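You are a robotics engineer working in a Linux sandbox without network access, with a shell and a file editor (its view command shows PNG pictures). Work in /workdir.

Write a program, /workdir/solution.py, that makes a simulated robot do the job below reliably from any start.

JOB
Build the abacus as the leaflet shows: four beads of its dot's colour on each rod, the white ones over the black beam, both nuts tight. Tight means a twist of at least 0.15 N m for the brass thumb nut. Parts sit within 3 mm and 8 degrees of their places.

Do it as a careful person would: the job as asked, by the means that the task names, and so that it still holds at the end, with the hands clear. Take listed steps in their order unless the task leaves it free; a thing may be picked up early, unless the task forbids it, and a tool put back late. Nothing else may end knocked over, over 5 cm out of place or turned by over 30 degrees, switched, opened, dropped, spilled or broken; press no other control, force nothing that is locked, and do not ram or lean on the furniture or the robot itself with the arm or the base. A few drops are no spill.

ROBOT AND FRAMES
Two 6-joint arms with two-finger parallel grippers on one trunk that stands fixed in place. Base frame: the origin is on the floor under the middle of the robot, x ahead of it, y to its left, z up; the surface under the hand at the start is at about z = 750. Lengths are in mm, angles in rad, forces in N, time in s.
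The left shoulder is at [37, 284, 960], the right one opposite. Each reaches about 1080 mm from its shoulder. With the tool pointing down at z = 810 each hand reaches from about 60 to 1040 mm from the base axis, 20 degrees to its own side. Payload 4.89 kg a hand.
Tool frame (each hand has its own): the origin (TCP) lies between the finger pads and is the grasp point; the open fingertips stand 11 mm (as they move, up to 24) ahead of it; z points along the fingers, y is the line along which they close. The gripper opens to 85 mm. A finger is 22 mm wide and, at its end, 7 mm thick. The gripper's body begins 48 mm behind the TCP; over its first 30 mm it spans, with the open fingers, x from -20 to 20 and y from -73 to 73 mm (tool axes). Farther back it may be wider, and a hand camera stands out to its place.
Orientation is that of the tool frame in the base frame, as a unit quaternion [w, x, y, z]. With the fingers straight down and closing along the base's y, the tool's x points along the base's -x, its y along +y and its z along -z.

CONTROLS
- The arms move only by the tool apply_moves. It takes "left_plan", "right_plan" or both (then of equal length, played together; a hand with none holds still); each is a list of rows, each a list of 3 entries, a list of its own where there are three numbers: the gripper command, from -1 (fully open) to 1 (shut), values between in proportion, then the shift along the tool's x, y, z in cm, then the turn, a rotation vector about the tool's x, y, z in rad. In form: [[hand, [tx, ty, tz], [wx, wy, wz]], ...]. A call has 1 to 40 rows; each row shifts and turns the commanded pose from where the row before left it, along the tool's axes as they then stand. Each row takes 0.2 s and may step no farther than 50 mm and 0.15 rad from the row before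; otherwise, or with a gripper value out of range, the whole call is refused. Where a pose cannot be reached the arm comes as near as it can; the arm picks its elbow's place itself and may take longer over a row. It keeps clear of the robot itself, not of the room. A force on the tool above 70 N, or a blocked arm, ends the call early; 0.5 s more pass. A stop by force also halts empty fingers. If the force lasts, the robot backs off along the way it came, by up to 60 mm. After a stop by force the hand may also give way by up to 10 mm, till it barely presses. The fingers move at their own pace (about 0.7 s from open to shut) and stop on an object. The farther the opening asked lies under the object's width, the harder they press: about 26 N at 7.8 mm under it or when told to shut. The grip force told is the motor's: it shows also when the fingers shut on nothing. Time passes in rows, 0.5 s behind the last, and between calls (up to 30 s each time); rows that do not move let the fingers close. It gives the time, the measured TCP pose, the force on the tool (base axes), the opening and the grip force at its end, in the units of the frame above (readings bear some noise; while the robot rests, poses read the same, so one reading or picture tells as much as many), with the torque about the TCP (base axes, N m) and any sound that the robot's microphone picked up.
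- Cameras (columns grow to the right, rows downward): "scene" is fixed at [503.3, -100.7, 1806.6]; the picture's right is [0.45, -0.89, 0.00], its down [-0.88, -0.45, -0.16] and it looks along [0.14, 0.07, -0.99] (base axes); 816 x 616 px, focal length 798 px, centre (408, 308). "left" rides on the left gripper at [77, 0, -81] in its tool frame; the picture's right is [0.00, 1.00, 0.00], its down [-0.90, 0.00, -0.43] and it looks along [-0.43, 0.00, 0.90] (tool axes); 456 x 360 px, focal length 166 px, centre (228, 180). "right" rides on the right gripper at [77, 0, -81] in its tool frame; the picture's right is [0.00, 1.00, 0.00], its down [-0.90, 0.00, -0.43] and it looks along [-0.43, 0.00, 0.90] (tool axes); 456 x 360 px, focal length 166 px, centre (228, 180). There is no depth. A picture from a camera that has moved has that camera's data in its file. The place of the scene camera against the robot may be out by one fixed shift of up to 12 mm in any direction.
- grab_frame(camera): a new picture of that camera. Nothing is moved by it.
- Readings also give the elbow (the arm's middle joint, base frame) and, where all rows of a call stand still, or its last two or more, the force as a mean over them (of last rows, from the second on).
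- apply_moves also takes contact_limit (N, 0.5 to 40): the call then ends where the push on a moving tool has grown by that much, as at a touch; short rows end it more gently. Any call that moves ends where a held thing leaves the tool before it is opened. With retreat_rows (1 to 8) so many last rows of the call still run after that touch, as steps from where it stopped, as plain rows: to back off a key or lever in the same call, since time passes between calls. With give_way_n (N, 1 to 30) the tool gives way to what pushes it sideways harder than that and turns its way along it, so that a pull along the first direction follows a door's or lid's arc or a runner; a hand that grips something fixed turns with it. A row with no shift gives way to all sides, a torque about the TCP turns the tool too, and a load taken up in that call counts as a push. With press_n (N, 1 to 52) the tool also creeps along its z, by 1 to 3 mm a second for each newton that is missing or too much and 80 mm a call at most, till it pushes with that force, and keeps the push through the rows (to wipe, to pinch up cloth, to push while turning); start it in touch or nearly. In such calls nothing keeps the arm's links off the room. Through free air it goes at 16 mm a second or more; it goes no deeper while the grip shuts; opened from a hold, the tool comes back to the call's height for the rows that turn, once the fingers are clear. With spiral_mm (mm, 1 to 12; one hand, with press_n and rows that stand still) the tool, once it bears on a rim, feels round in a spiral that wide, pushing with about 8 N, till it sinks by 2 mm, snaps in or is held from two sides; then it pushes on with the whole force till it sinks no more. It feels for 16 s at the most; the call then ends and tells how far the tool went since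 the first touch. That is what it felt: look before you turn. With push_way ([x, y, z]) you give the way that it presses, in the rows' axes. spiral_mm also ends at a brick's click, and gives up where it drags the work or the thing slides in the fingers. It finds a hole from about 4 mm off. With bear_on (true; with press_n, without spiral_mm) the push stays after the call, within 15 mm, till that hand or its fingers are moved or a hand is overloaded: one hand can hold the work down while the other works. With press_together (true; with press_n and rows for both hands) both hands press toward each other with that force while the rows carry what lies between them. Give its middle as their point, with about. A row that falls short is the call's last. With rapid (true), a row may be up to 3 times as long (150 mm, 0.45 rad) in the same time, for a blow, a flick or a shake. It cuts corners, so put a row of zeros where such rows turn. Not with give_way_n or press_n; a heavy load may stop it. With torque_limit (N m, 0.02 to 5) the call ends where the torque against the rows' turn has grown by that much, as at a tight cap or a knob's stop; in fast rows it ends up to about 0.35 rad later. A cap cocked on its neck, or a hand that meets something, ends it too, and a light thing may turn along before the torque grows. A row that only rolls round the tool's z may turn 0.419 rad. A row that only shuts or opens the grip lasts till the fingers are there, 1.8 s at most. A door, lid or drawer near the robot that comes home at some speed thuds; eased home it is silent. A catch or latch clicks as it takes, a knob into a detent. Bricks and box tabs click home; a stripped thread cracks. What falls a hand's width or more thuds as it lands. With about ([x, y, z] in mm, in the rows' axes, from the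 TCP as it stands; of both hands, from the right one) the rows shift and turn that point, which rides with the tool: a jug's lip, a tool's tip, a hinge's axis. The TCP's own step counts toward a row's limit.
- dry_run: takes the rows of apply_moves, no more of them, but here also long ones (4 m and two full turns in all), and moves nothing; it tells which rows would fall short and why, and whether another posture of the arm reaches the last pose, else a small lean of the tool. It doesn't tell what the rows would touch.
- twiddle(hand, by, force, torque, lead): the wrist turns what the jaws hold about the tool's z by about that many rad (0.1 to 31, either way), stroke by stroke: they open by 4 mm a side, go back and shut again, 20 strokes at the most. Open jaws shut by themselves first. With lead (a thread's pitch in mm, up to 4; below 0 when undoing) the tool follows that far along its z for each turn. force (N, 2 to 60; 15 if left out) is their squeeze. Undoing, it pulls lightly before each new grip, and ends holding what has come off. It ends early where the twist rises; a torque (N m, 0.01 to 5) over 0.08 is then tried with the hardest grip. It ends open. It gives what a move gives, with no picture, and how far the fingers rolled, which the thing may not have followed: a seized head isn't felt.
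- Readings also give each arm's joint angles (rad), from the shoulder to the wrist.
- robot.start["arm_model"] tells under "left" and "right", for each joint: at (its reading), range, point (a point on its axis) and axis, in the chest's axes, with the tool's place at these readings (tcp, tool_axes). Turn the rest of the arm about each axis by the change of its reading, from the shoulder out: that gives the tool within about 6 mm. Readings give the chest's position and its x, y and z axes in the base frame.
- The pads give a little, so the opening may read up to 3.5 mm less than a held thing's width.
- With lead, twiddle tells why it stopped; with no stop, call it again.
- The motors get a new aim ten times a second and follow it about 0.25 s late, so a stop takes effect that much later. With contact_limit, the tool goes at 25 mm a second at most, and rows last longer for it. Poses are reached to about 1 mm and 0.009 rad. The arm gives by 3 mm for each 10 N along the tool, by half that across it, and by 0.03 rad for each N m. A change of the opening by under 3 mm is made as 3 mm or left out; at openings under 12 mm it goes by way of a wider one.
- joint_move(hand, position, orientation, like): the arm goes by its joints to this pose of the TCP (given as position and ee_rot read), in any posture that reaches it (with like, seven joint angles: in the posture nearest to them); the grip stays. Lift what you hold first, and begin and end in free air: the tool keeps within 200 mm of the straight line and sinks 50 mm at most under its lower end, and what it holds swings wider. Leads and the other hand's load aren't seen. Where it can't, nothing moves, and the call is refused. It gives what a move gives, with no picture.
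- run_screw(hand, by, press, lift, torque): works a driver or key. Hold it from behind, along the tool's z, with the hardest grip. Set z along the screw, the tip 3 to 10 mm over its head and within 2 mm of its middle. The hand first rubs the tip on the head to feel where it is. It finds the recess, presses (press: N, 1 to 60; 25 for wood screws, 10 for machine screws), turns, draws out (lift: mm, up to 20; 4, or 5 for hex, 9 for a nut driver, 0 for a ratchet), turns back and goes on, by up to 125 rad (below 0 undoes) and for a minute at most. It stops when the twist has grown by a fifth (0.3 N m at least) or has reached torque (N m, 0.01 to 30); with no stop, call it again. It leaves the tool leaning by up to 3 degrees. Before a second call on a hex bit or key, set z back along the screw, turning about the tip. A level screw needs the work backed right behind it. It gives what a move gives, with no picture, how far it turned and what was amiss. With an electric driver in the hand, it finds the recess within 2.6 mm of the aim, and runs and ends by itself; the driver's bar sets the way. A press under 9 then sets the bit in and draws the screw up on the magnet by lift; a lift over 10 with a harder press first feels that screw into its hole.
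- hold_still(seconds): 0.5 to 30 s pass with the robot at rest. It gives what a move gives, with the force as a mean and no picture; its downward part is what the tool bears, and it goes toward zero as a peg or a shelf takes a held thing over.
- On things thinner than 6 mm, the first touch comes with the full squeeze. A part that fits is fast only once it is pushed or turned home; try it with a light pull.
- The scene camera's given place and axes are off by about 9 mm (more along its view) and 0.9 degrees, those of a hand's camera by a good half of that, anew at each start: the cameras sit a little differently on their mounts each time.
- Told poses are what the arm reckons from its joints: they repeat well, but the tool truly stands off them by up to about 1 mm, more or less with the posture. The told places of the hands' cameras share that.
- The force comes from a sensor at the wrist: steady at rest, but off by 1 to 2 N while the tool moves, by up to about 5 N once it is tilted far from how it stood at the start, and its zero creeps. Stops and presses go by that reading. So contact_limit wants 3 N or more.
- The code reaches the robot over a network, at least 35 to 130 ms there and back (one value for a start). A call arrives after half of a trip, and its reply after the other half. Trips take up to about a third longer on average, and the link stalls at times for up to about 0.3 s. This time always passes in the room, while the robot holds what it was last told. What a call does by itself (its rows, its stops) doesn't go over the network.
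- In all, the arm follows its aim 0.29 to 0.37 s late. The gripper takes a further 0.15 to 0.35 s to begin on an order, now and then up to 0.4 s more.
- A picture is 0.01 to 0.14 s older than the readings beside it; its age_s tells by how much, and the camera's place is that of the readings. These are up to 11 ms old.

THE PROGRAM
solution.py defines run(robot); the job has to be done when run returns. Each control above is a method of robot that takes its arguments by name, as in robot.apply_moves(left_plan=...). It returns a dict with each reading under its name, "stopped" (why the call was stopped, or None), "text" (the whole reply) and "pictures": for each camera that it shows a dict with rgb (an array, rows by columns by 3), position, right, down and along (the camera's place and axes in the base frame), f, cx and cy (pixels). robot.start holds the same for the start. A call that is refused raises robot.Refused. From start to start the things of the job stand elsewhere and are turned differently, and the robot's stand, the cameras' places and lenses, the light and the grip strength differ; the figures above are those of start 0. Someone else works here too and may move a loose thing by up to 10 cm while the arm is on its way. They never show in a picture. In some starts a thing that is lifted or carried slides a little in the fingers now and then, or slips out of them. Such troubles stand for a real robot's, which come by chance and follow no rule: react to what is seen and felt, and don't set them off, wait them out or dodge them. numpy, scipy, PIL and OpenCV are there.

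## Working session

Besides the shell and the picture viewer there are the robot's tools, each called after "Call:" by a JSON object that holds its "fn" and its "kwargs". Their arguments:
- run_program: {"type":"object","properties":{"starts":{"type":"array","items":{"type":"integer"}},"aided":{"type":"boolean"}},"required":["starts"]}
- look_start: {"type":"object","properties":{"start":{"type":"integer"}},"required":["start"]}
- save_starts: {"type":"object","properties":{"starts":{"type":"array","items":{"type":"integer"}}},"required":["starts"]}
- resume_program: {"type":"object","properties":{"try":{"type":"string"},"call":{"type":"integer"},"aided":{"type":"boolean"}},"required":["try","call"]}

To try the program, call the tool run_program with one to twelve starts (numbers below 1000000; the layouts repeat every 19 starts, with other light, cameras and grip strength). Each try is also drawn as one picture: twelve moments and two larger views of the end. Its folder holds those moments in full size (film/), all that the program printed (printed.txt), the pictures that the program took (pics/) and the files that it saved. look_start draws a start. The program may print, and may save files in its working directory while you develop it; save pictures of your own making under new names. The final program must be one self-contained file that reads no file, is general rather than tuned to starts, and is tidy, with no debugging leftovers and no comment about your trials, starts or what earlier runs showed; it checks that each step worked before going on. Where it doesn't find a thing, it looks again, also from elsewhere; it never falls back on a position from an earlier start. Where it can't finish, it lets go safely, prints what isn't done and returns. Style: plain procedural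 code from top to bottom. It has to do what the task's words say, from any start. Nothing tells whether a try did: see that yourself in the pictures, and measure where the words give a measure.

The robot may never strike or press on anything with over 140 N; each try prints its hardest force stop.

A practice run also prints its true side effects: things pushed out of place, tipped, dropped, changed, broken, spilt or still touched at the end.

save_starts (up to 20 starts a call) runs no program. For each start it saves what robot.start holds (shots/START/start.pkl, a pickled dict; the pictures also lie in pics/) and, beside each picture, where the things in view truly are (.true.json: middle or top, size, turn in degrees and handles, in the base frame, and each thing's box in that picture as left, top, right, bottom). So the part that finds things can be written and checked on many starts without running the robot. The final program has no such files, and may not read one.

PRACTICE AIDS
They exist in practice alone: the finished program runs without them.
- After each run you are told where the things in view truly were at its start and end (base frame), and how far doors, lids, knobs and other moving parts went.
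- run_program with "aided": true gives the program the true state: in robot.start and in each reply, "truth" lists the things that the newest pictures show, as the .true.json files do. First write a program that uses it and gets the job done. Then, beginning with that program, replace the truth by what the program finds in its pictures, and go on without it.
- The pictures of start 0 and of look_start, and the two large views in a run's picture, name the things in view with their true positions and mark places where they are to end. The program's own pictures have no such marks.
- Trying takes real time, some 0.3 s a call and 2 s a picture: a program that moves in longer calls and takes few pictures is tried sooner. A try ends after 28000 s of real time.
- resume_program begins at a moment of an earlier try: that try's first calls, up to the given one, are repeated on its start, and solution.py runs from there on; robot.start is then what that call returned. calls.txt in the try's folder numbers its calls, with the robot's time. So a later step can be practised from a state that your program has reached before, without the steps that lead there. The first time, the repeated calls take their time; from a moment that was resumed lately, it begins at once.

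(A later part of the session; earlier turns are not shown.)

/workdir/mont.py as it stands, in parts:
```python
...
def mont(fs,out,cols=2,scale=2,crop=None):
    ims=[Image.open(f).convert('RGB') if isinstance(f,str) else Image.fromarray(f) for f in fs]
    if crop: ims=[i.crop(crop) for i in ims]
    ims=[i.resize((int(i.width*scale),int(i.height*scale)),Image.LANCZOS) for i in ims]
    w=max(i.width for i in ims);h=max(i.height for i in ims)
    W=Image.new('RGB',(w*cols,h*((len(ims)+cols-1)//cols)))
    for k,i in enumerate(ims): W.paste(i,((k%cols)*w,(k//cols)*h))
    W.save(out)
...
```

View /workdir/tmp/a.png

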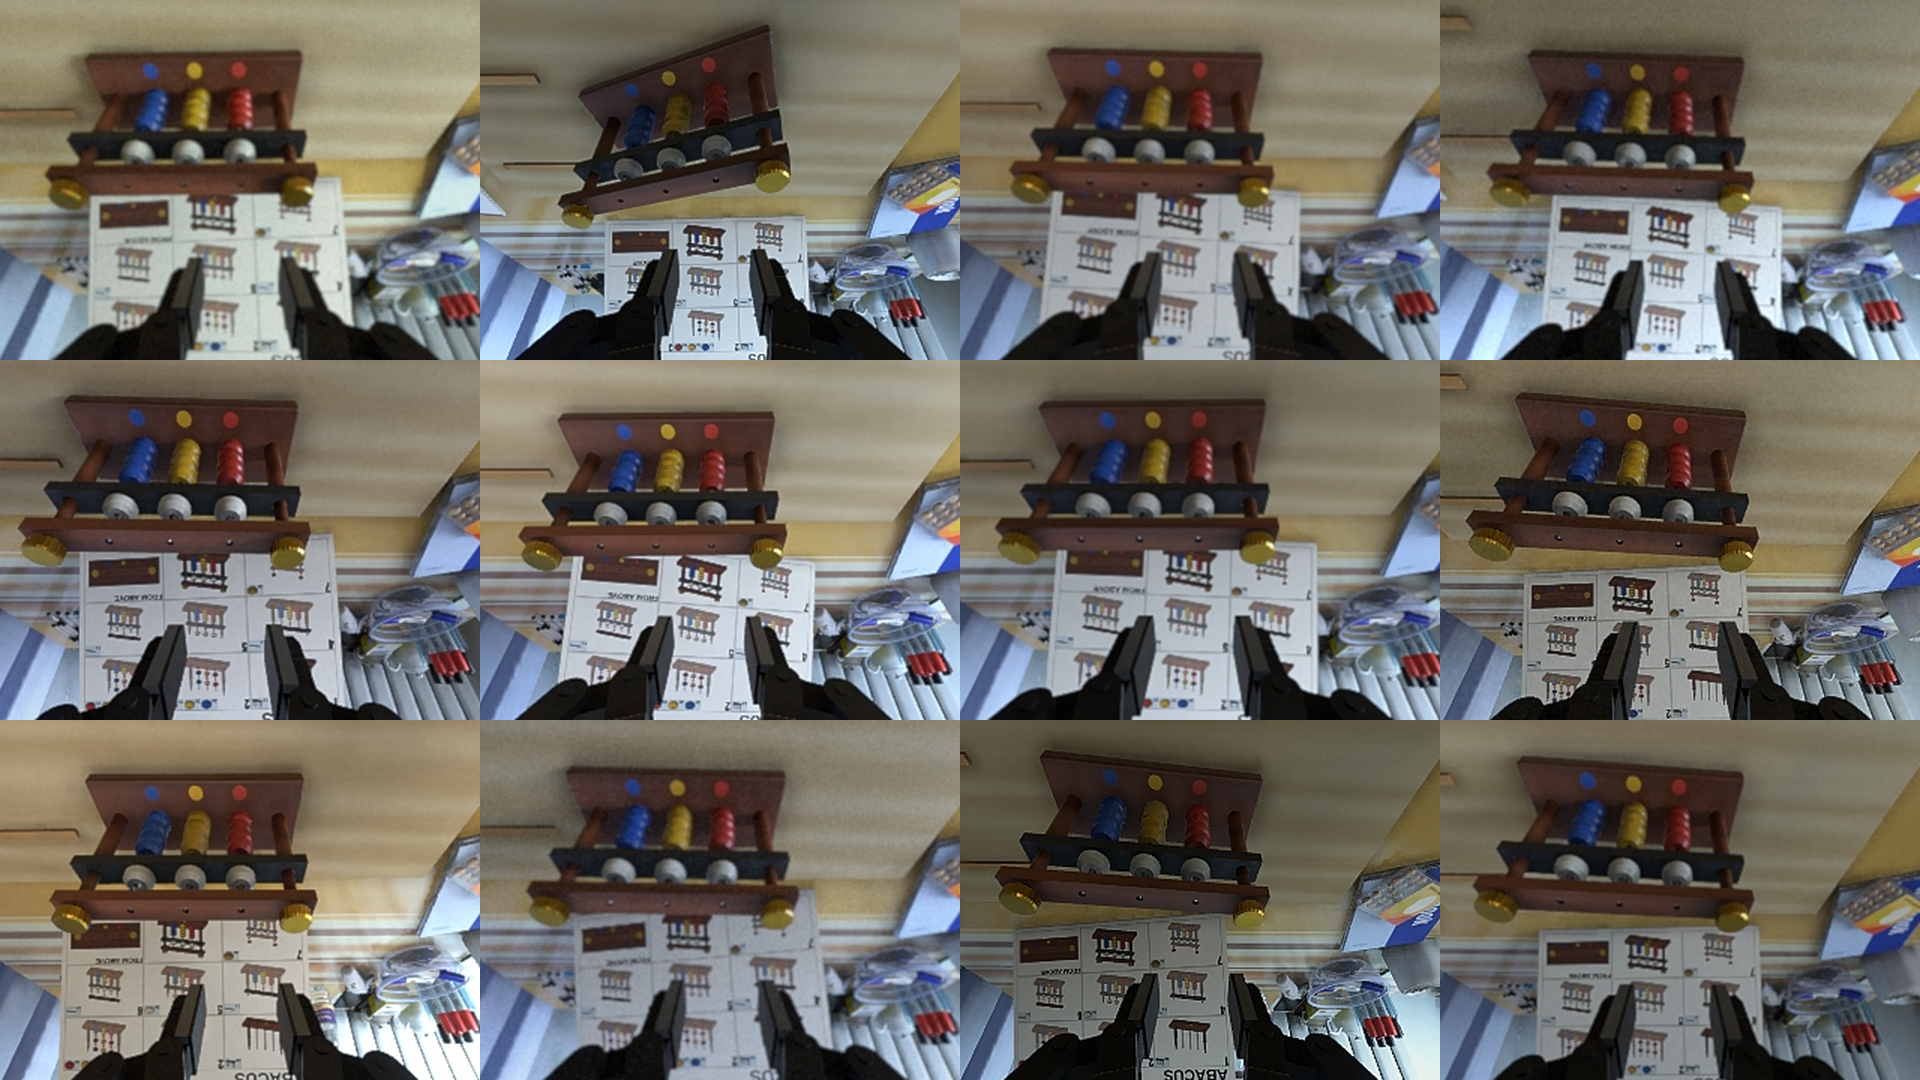

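```bash
cd /workdir && for d in runs/034_*; do echo "== $d: $(grep -c twiddle $d/calls.txt) twiddles; other line forms:"; cut -d' ' -f4- $d/calls.txt | sed 's/[0-9.]\+/N/g' | sort | uniq -c | sort -rn | cut -c1-220; done; cmp solution.py runs/034_start200/solution.py && echo same; ls runs/034_start209/pics | head -8; cat runs/034_start209/pics/$(ls runs/034_start209/pics | grep json | sed -n 20p) | head -40
```

```text
== runs/034_start200: 8 twiddles; other line forms:
    443 apply_moves
    106 grab_frame
      8 twiddle
== runs/034_start201: 8 twiddles; other line forms:
    468 apply_moves
    111 grab_frame
      8 twiddle
== runs/034_start202: 8 twiddles; other line forms:
    439 apply_moves
    108 grab_frame
      8 twiddle
== runs/034_start203: 8 twiddles; other line forms:
    467 apply_moves
    115 grab_frame
      8 twiddle
== runs/034_start204: 8 twiddles; other line forms:
    439 apply_moves
    108 grab_frame
      8 twiddle
== runs/034_start205: 8 twiddles; other line forms:
    480 apply_moves
    124 grab_frame
      8 twiddle
== runs/034_start206: 8 twiddles; other line forms:
    450 apply_moves
    116 grab_frame
      8 twiddle
== runs/034_start207: 8 twiddles; other line forms:
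    449 apply_moves
    111 grab_frame
      8 twiddle
== runs/034_start208: 8 twiddles; other line forms:
    417 apply_moves
    103 grab_frame
      8 twiddle
== runs/034_start209: 8 twiddles; other line forms:
    534 apply_moves
    138 grab_frame
      8 twiddle
== runs/034_start210: 8 twiddles; other line forms:
    531 apply_moves
    129 grab_frame
      8 twiddle
== runs/034_start211: 8 twiddles; other line forms:
    474 apply_moves
    115 grab_frame
      8 twiddle
same
000_left.json
000_left.png
000_right.json
000_right.png
000_scene.json
000_scene.png
004_scene.json
004_scene.png
{"position": [431.7, -185.1, 1781.6], "right": [0.4499, -0.8931, 0.0], "down": [-0.8582, -0.4324, -0.2765], "along": [0.247, 0.1244, -0.961], "f": 829.6, "cx": 408.0, "cy": 308.0, "age_s": 0.048}
```

View /workdir/runs/034_start209/film.png

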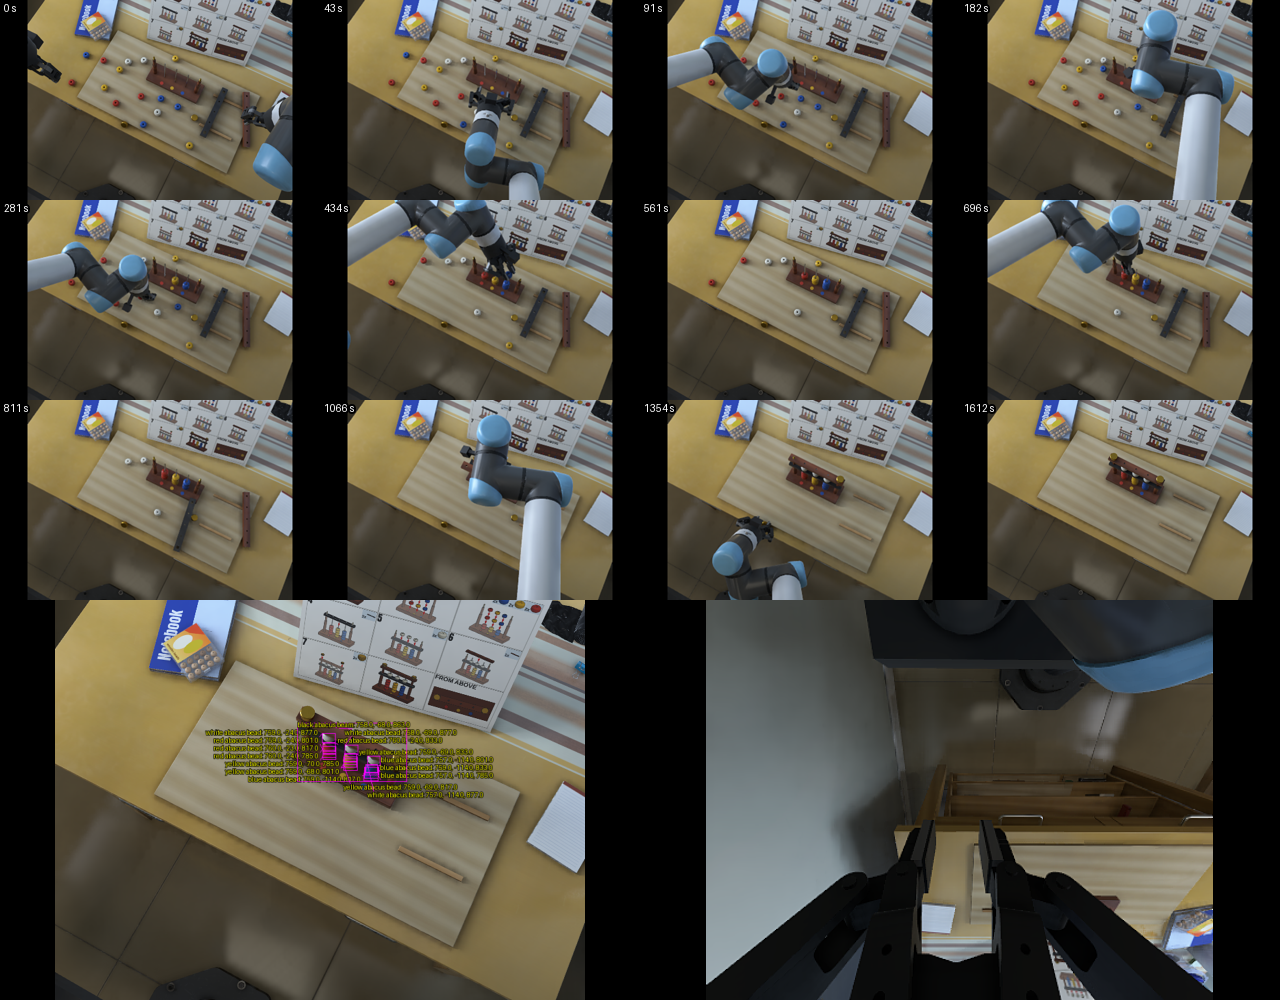

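```bash
cd /workdir && for d in runs/034_*; do echo "$d: $(ls $d/pics | grep scene.png | cut -c1-3 | tr '\n' ' ')"; done; cat v.py; cat mont.py
```

```text
runs/034_start200: 000 004 043 044 376 567 
runs/034_start201: 000 004 044 045 085 385 
runs/034_start202: 000 004 044 045 139 388 
runs/034_start203: 000 004 044 045 076 412 
runs/034_start204: 000 004 044 045 338 389 521 
runs/034_start205: 000 004 043 044 084 195 334 414 588 
runs/034_start206: 000 004 043 044 127 334 413 
runs/034_start207: 000 004 043 044 083 376 
runs/034_start208: 000 004 043 044 357 
runs/034_start209: 000 004 045 046 076 328 356 431 460 487 504 
runs/034_start210: 000 004 043 044 219 273 455 
runs/034_start211: 000 003 044 045 405 
# usage: v.py run k i j ... : draws pictures with the state's outlines
from dev import *
L=load(sys.argv[1]); k=int(sys.argv[2]); ims=[]
for i in map(int,sys.argv[3:]):
    d=L[i]; v=logview(d); items=[]
    if state['stand'] is not None: items.append((state['stand'],SHAPES['stand']))
    for h in HANDS:
        if state['held'][h]: items.append((chain(tool(h),state['held'][h]['grip']),SHAPES[state['held'][h]['kind']]))
    items+=[(t['pose'],SHAPES[t['kind']]) for t in state['things']]
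    im=draw(v,items if k>1 else [],k,text='%d %s'%(i,d['tag']))
    if d['cam']=='scene': im=cv2.resize(im,(456*k,360*k),interpolation=cv2.INTER_AREA)
    ims.append(im)
n=min(len(ims),4//k)
while len(ims)%n: ims.append(ims[0]*0)
cv2.imwrite('tmp/a.png',np.vstack([np.hstack(ims[i:i+n]) for i in range(0,len(ims),n)])[...,::-1])
import sys
from PIL import Image
def mont(fs,out,cols=2,scale=2,crop=None):
    ims=[Image.open(f).convert('RGB') if isinstance(f,str) else Image.fromarray(f) for f in fs]
    if crop: ims=[i.crop(crop) for i in ims]
    ims=[i.resize((int(i.width*scale),int(i.height*scale)),Image.LANCZOS) for i in ims]
    w=max(i.width for i in ims);h=max(i.height for i in ims)
    W=Image.new('RGB',(w*cols,h*((len(ims)+cols-1)//cols)))
    for k,i in enumerate(ims): W.paste(i,((k%cols)*w,(k//cols)*h))
    W.save(out)
if __name__=='__main__':
    mont(sys.argv[4:],sys.argv[1],int(sys.argv[2]),float(sys.argv[3]))
```

```bash
cd /workdir && cat > t43.py <<'E'
import glob,sys,os
from PIL import Image, ImageDraw
import numpy as np
from mont import mont
def rows(events,out):
    ims=[]
    for s,n in events:
        fs=sorted(glob.glob('runs/034_start%d/pics/*.png'%s))
        k=[i for i,f in enumerate(fs) if os.path.basename(f).startswith('%03d_scene'%n)][0]
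        for f in fs[k-4:k+1]:
            im=Image.open(f).convert('RGB')
            im=im.resize((380,287)) if 'scene' in f else im.crop((38,40,418,327))
            ImageDraw.Draw(im).text((3,3),'%d %s'%(s,os.path.basename(f)),fill=(255,0,255))
            ims.append(np.array(im))
    mont(ims,out,5,1)
rows([(209,n) for n in (76,328,356,431,460)],'tmp/a.png')
rows([(209,487),(209,504),(210,219),(210,273),(200,567)],'tmp/b.png')
rows([(205,84),(205,195),(205,334),(205,588),(204,338)],'tmp/c.png')
rows([(204,521),(206,127),(206,334),(201,85),(202,139),(203,76),(207,83)],'tmp/d.png')
E
python3 t43.py
```

```text
(no output)
```

View /workdir/tmp/a.png

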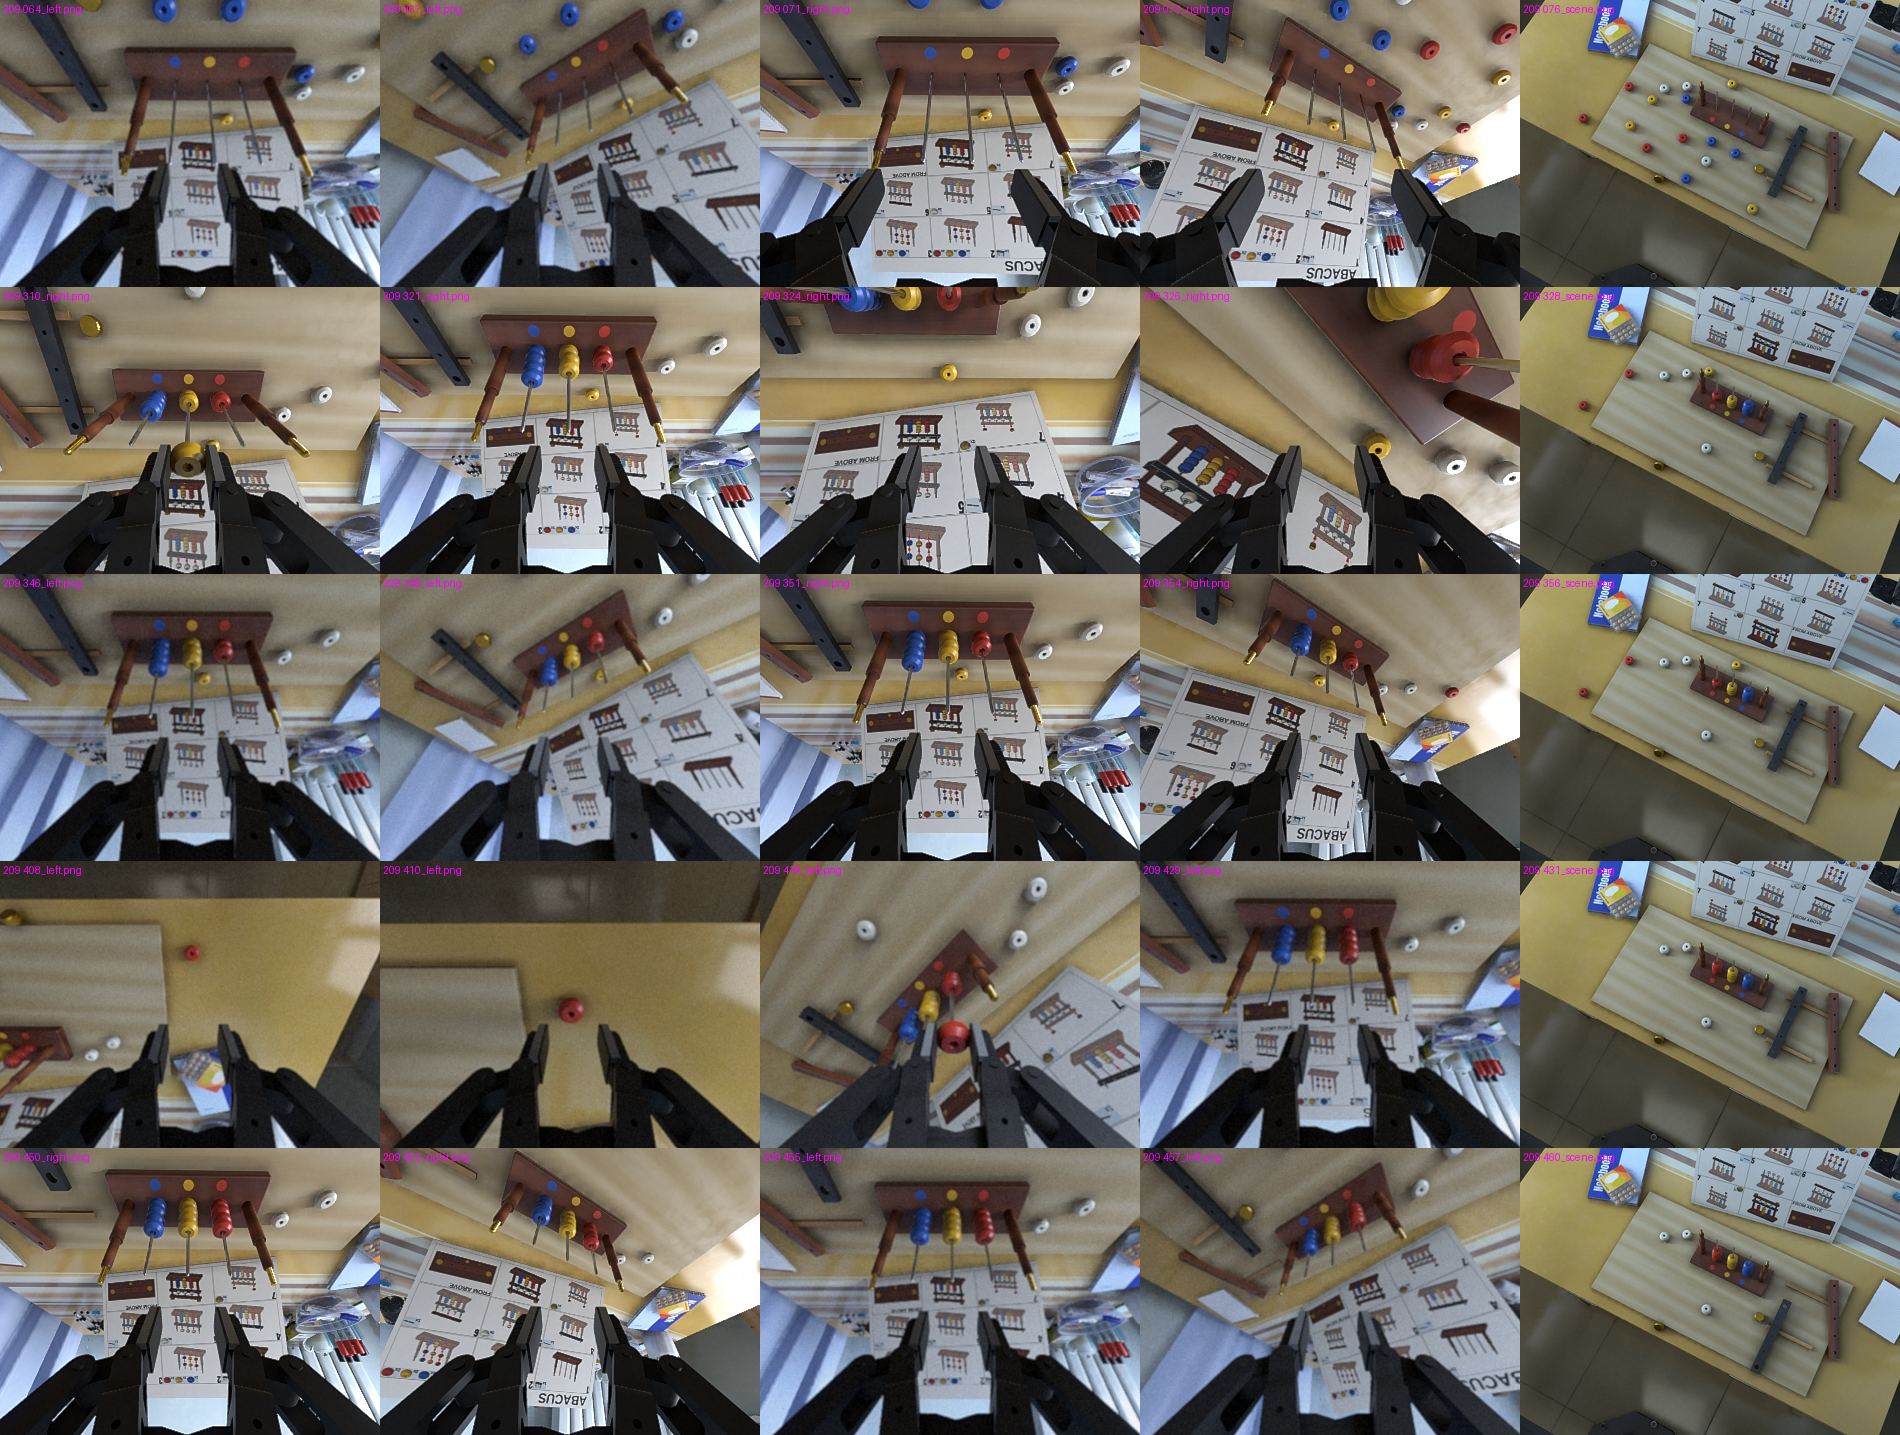

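View /workdir/tmp/b.png

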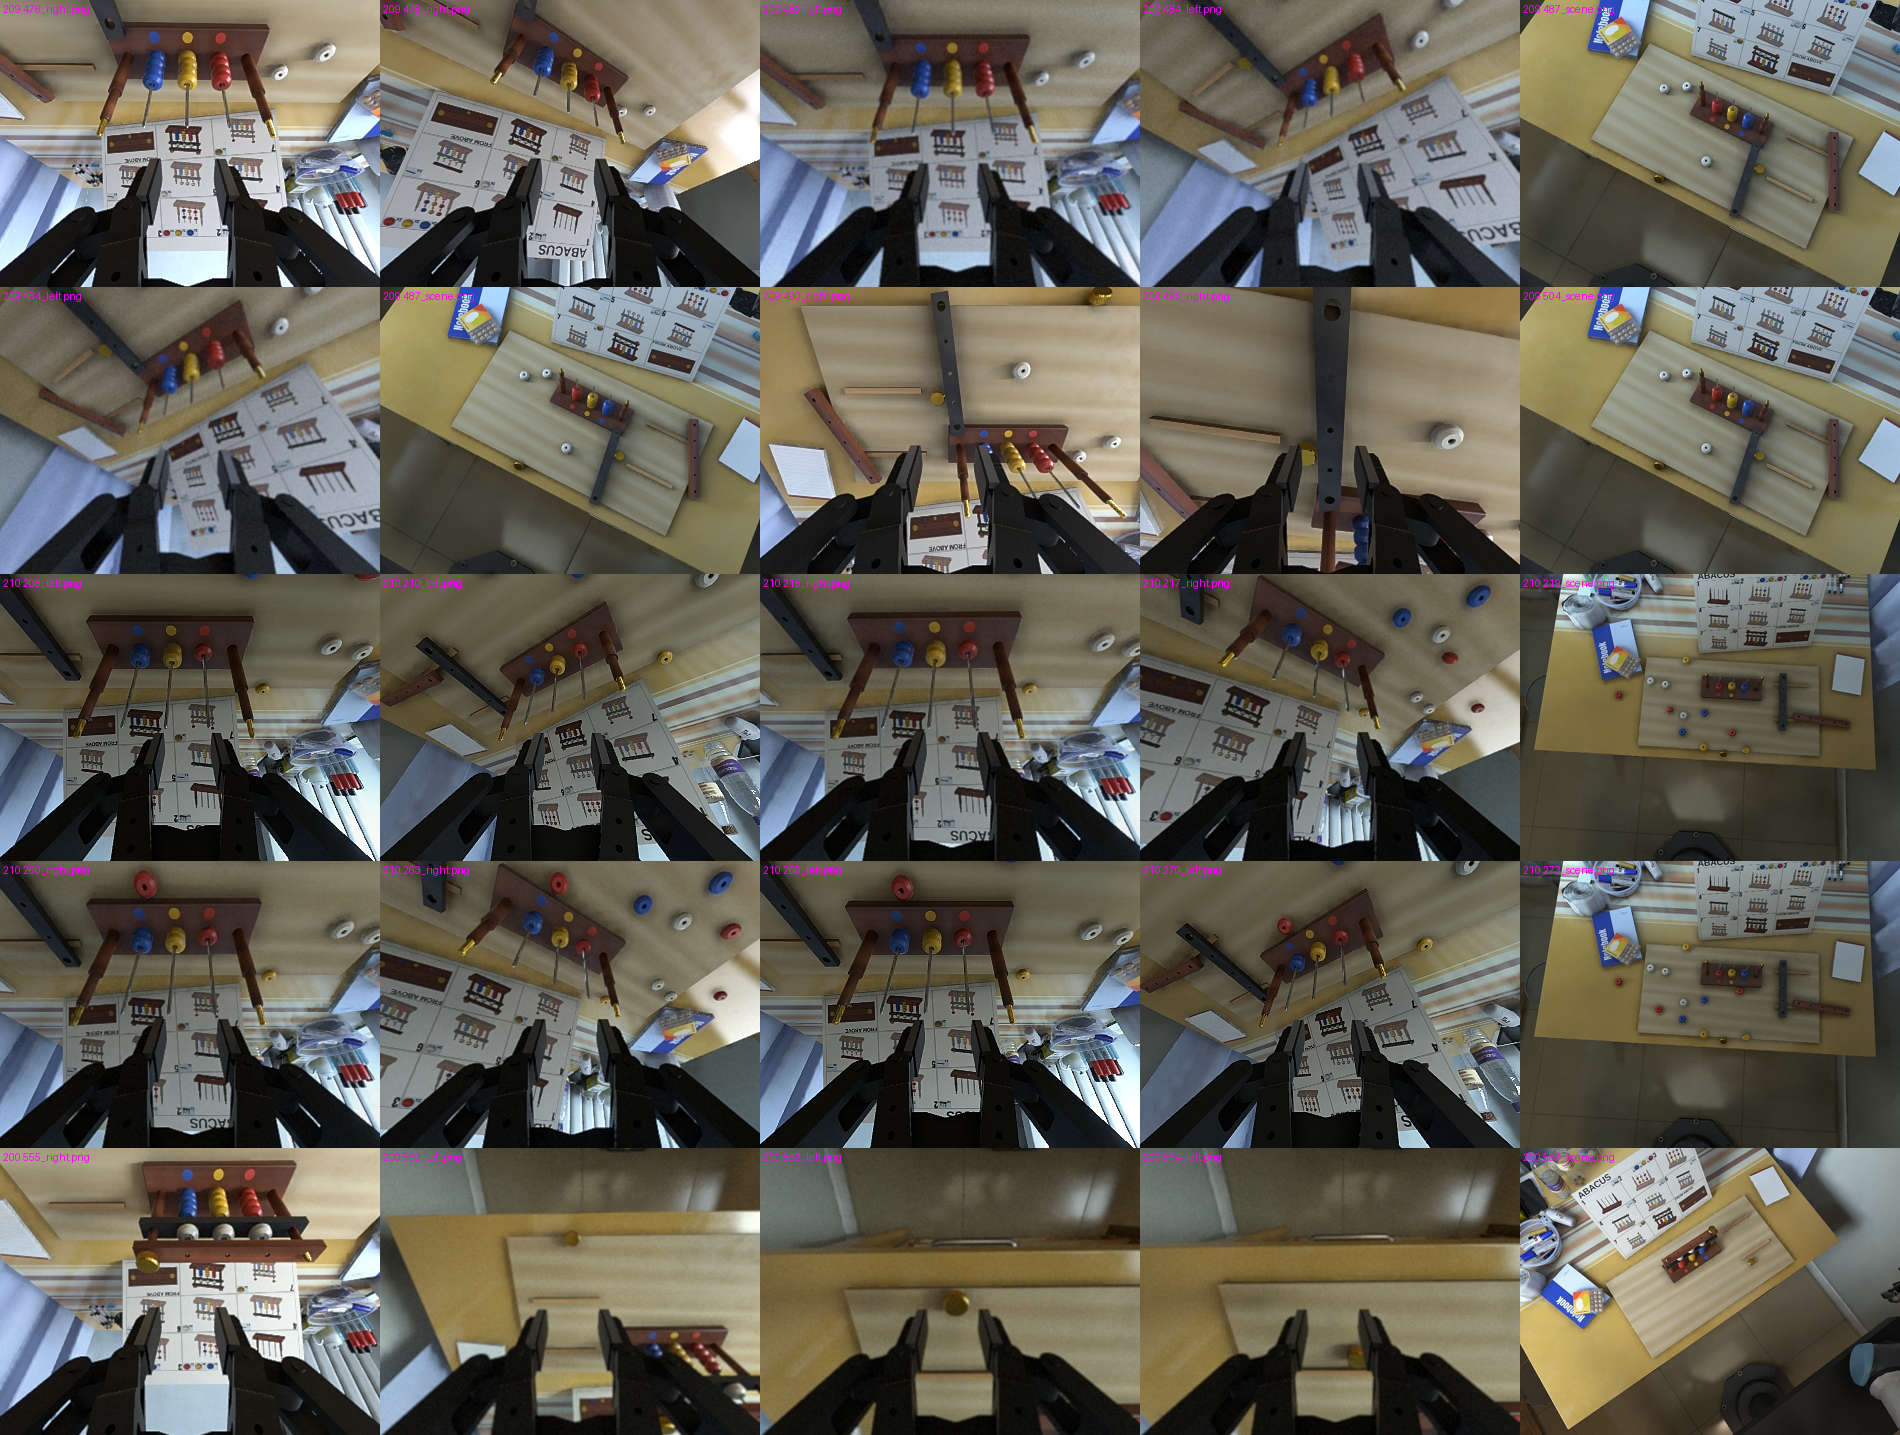

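View /workdir/tmp/c.png

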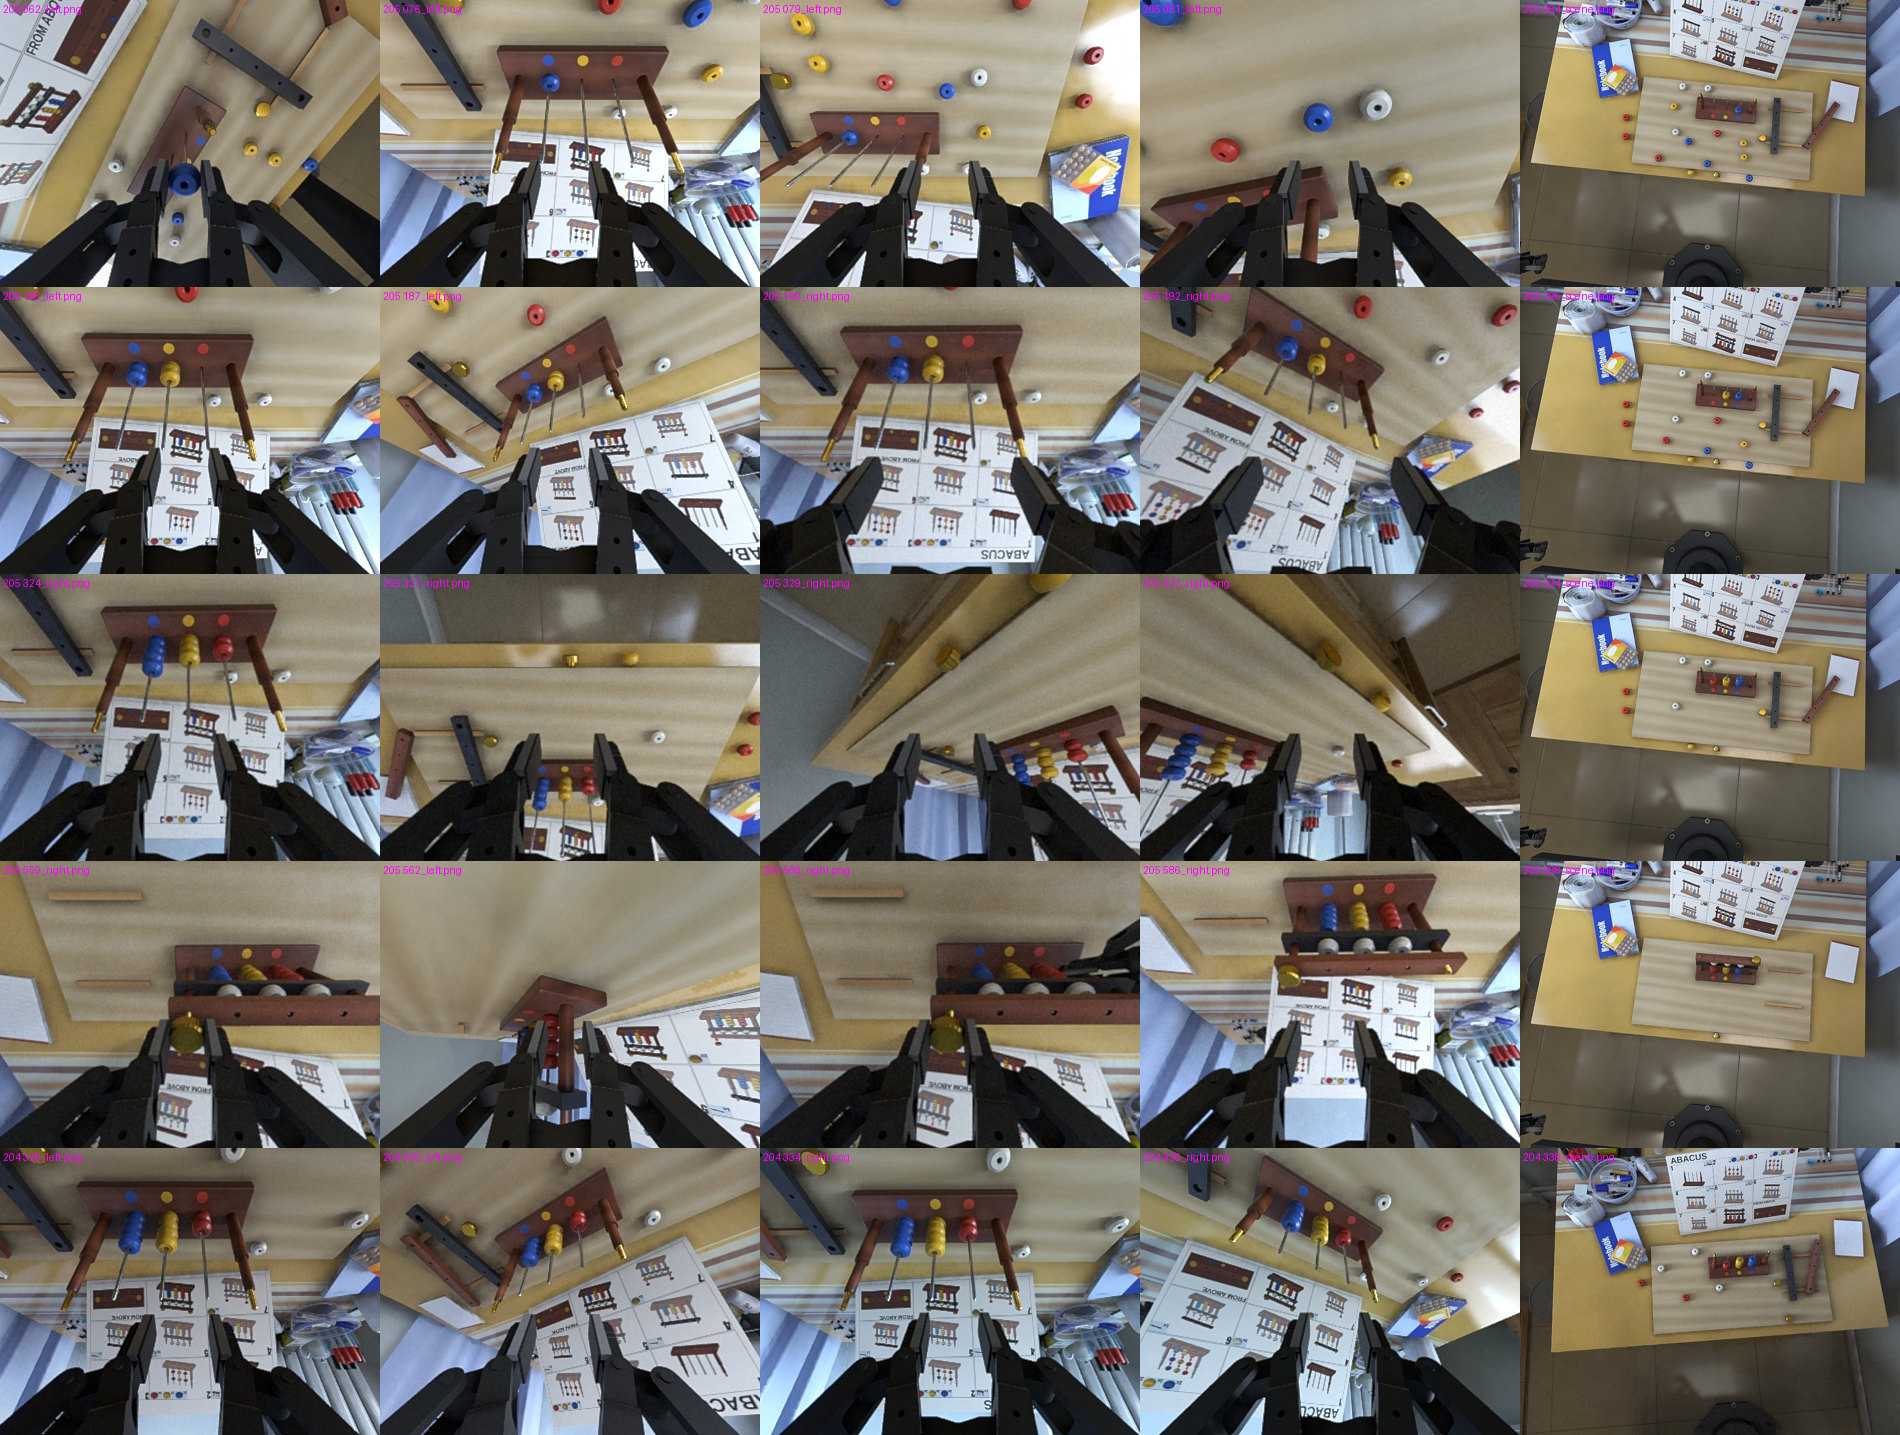

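View /workdir/tmp/d.png

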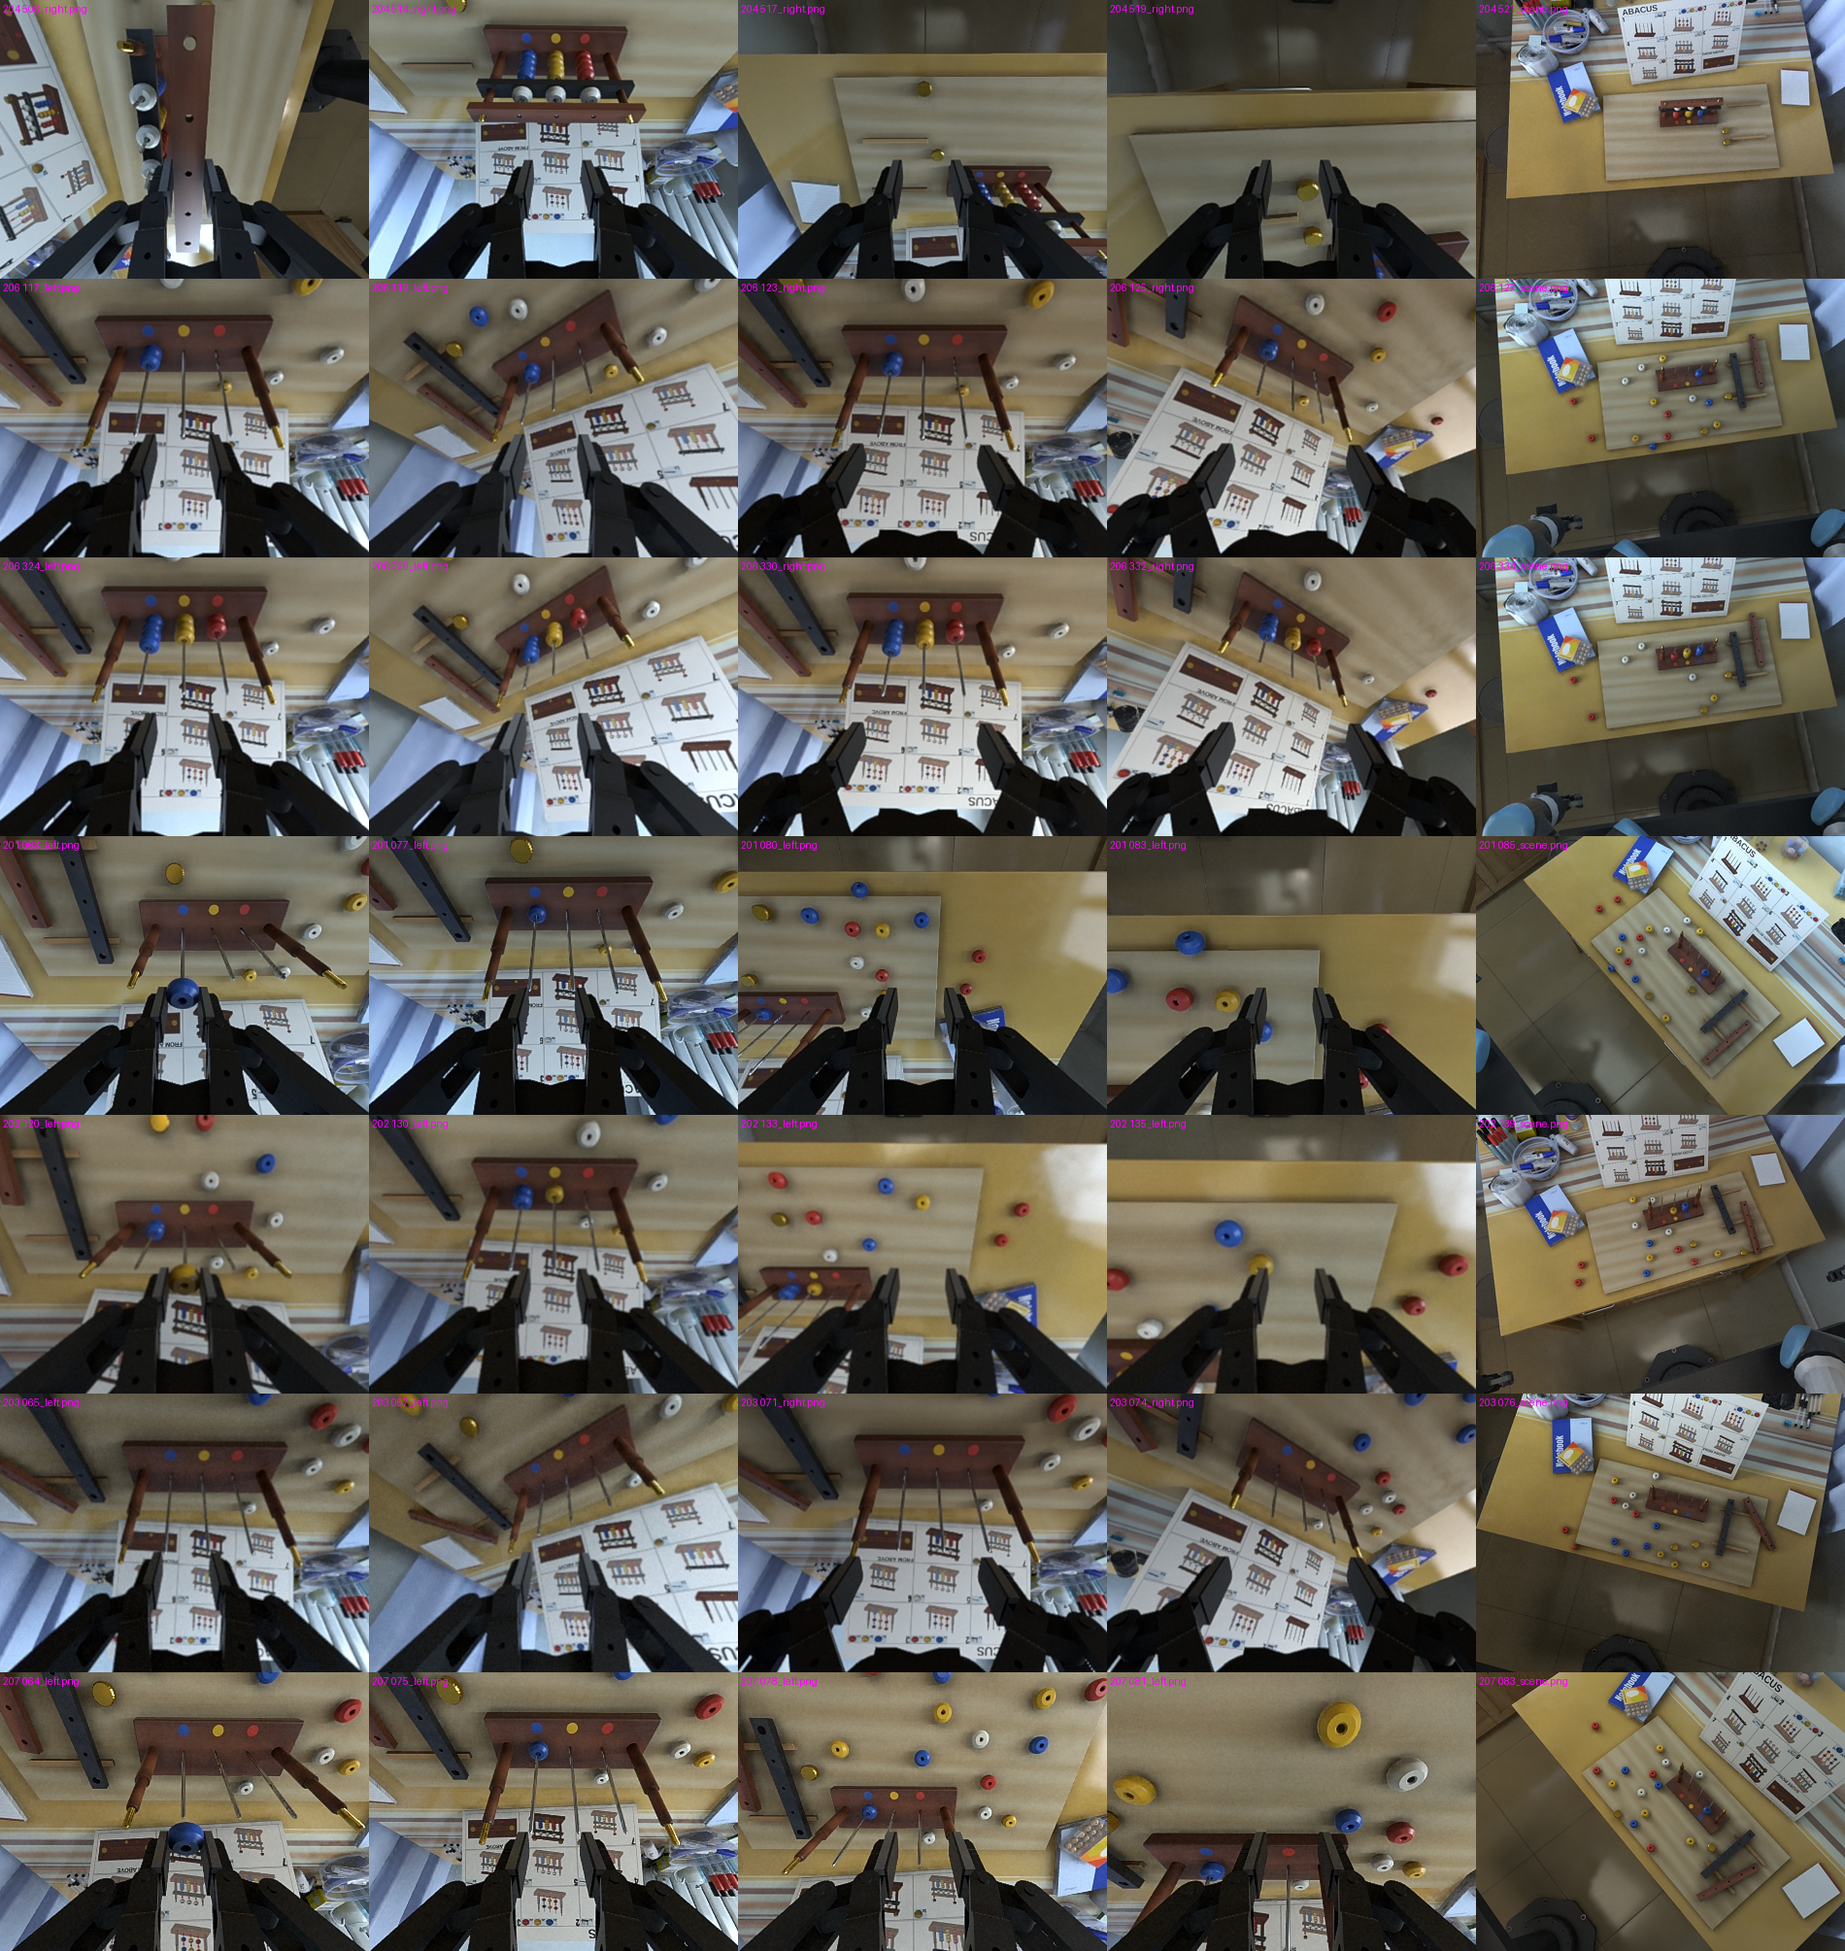

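```bash
cd /workdir && cp solution.py final_v8.py && python3 - <<'E'
import glob,os
for s,lo,hi in ((209,431,506),):
    d='runs/034_start%d'%s
    calls=[l.split() for l in open(d+'/calls.txt')]
    pics=[os.path.basename(f) for f in sorted(glob.glob(d+'/pics/*.png'))][3:]
    g=iter(pics); show=False
    for c in calls:
        p=next(g) if c[3]=='grab_frame' else ''
        if p and int(p[:3])>=lo: show=True
        if p and int(p[:3])>hi: break
        if show: print(' '.join(c),p)
E
```

```text
383 706.2 s grab_frame 431_scene.png
384 719.2 s apply_moves 
385 722.9 s apply_moves 
386 723.8 s apply_moves 
387 723.9 s grab_frame 435_right.png
388 727.5 s apply_moves 
389 727.6 s grab_frame 437_right.png
390 730.3 s apply_moves 
391 731.2 s apply_moves 
392 732.2 s apply_moves 
393 735.8 s apply_moves 
394 736.7 s apply_moves 
395 738.1 s apply_moves 
396 739.0 s apply_moves 
397 740.9 s apply_moves 
398 744.2 s apply_moves 
399 745.8 s apply_moves 
400 748.0 s apply_moves 
401 748.1 s grab_frame 450_right.png
402 750.0 s apply_moves 
403 750.2 s grab_frame 452_right.png
404 753.9 s apply_moves 
405 759.1 s apply_moves 
406 759.2 s grab_frame 455_left.png
407 761.9 s apply_moves 
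408 762.0 s grab_frame 457_left.png
409 766.6 s apply_moves 
410 767.5 s apply_moves 
411 767.7 s grab_frame 460_scene.png
412 779.4 s apply_moves 
413 783.3 s apply_moves 
414 783.5 s grab_frame 463_right.png
415 787.0 s apply_moves 
416 787.1 s grab_frame 465_right.png
417 789.9 s apply_moves 
418 790.9 s apply_moves 
419 791.8 s apply_moves 
420 795.4 s apply_moves 
421 796.7 s apply_moves 
422 797.7 s apply_moves 
423 799.6 s apply_moves 
424 801.6 s apply_moves 
425 803.0 s apply_moves 
426 804.8 s apply_moves 
427 805.0 s grab_frame 476_right.png
428 806.9 s apply_moves 
429 807.0 s grab_frame 478_right.png
430 810.7 s apply_moves 
431 815.0 s apply_moves 
432 815.2 s grab_frame 482_left.png
433 817.0 s apply_moves 
434 817.2 s grab_frame 484_left.png
435 821.5 s apply_moves 
436 822.5 s apply_moves 
437 822.6 s grab_frame 487_scene.png
438 833.6 s apply_moves 
439 837.1 s apply_moves 
440 837.2 s grab_frame 490_right.png
441 839.7 s apply_moves 
442 839.8 s grab_frame 492_right.png
443 842.5 s apply_moves 
444 843.5 s apply_moves 
445 844.5 s apply_moves 
446 845.4 s apply_moves 
447 849.0 s apply_moves 
448 849.9 s apply_moves 
449 851.4 s apply_moves 
450 852.6 s apply_moves 
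451 854.0 s apply_moves 
452 855.6 s apply_moves 
453 858.9 s apply_moves 
454 859.0 s grab_frame 504_scene.png
455 870.4 s apply_moves 
456 874.6 s apply_moves 
```

```bash
cd /workdir && cat > solution.py <<'E'
def run(robot):
    s = robot.start
    print("stopped:", s.get("stopped"))
    print({k: v for k, v in s.items() if k.startswith("right_") and "joint" not in k})
    print(str(s.get("text"))[:900])
E
```

```text
(no output)
```

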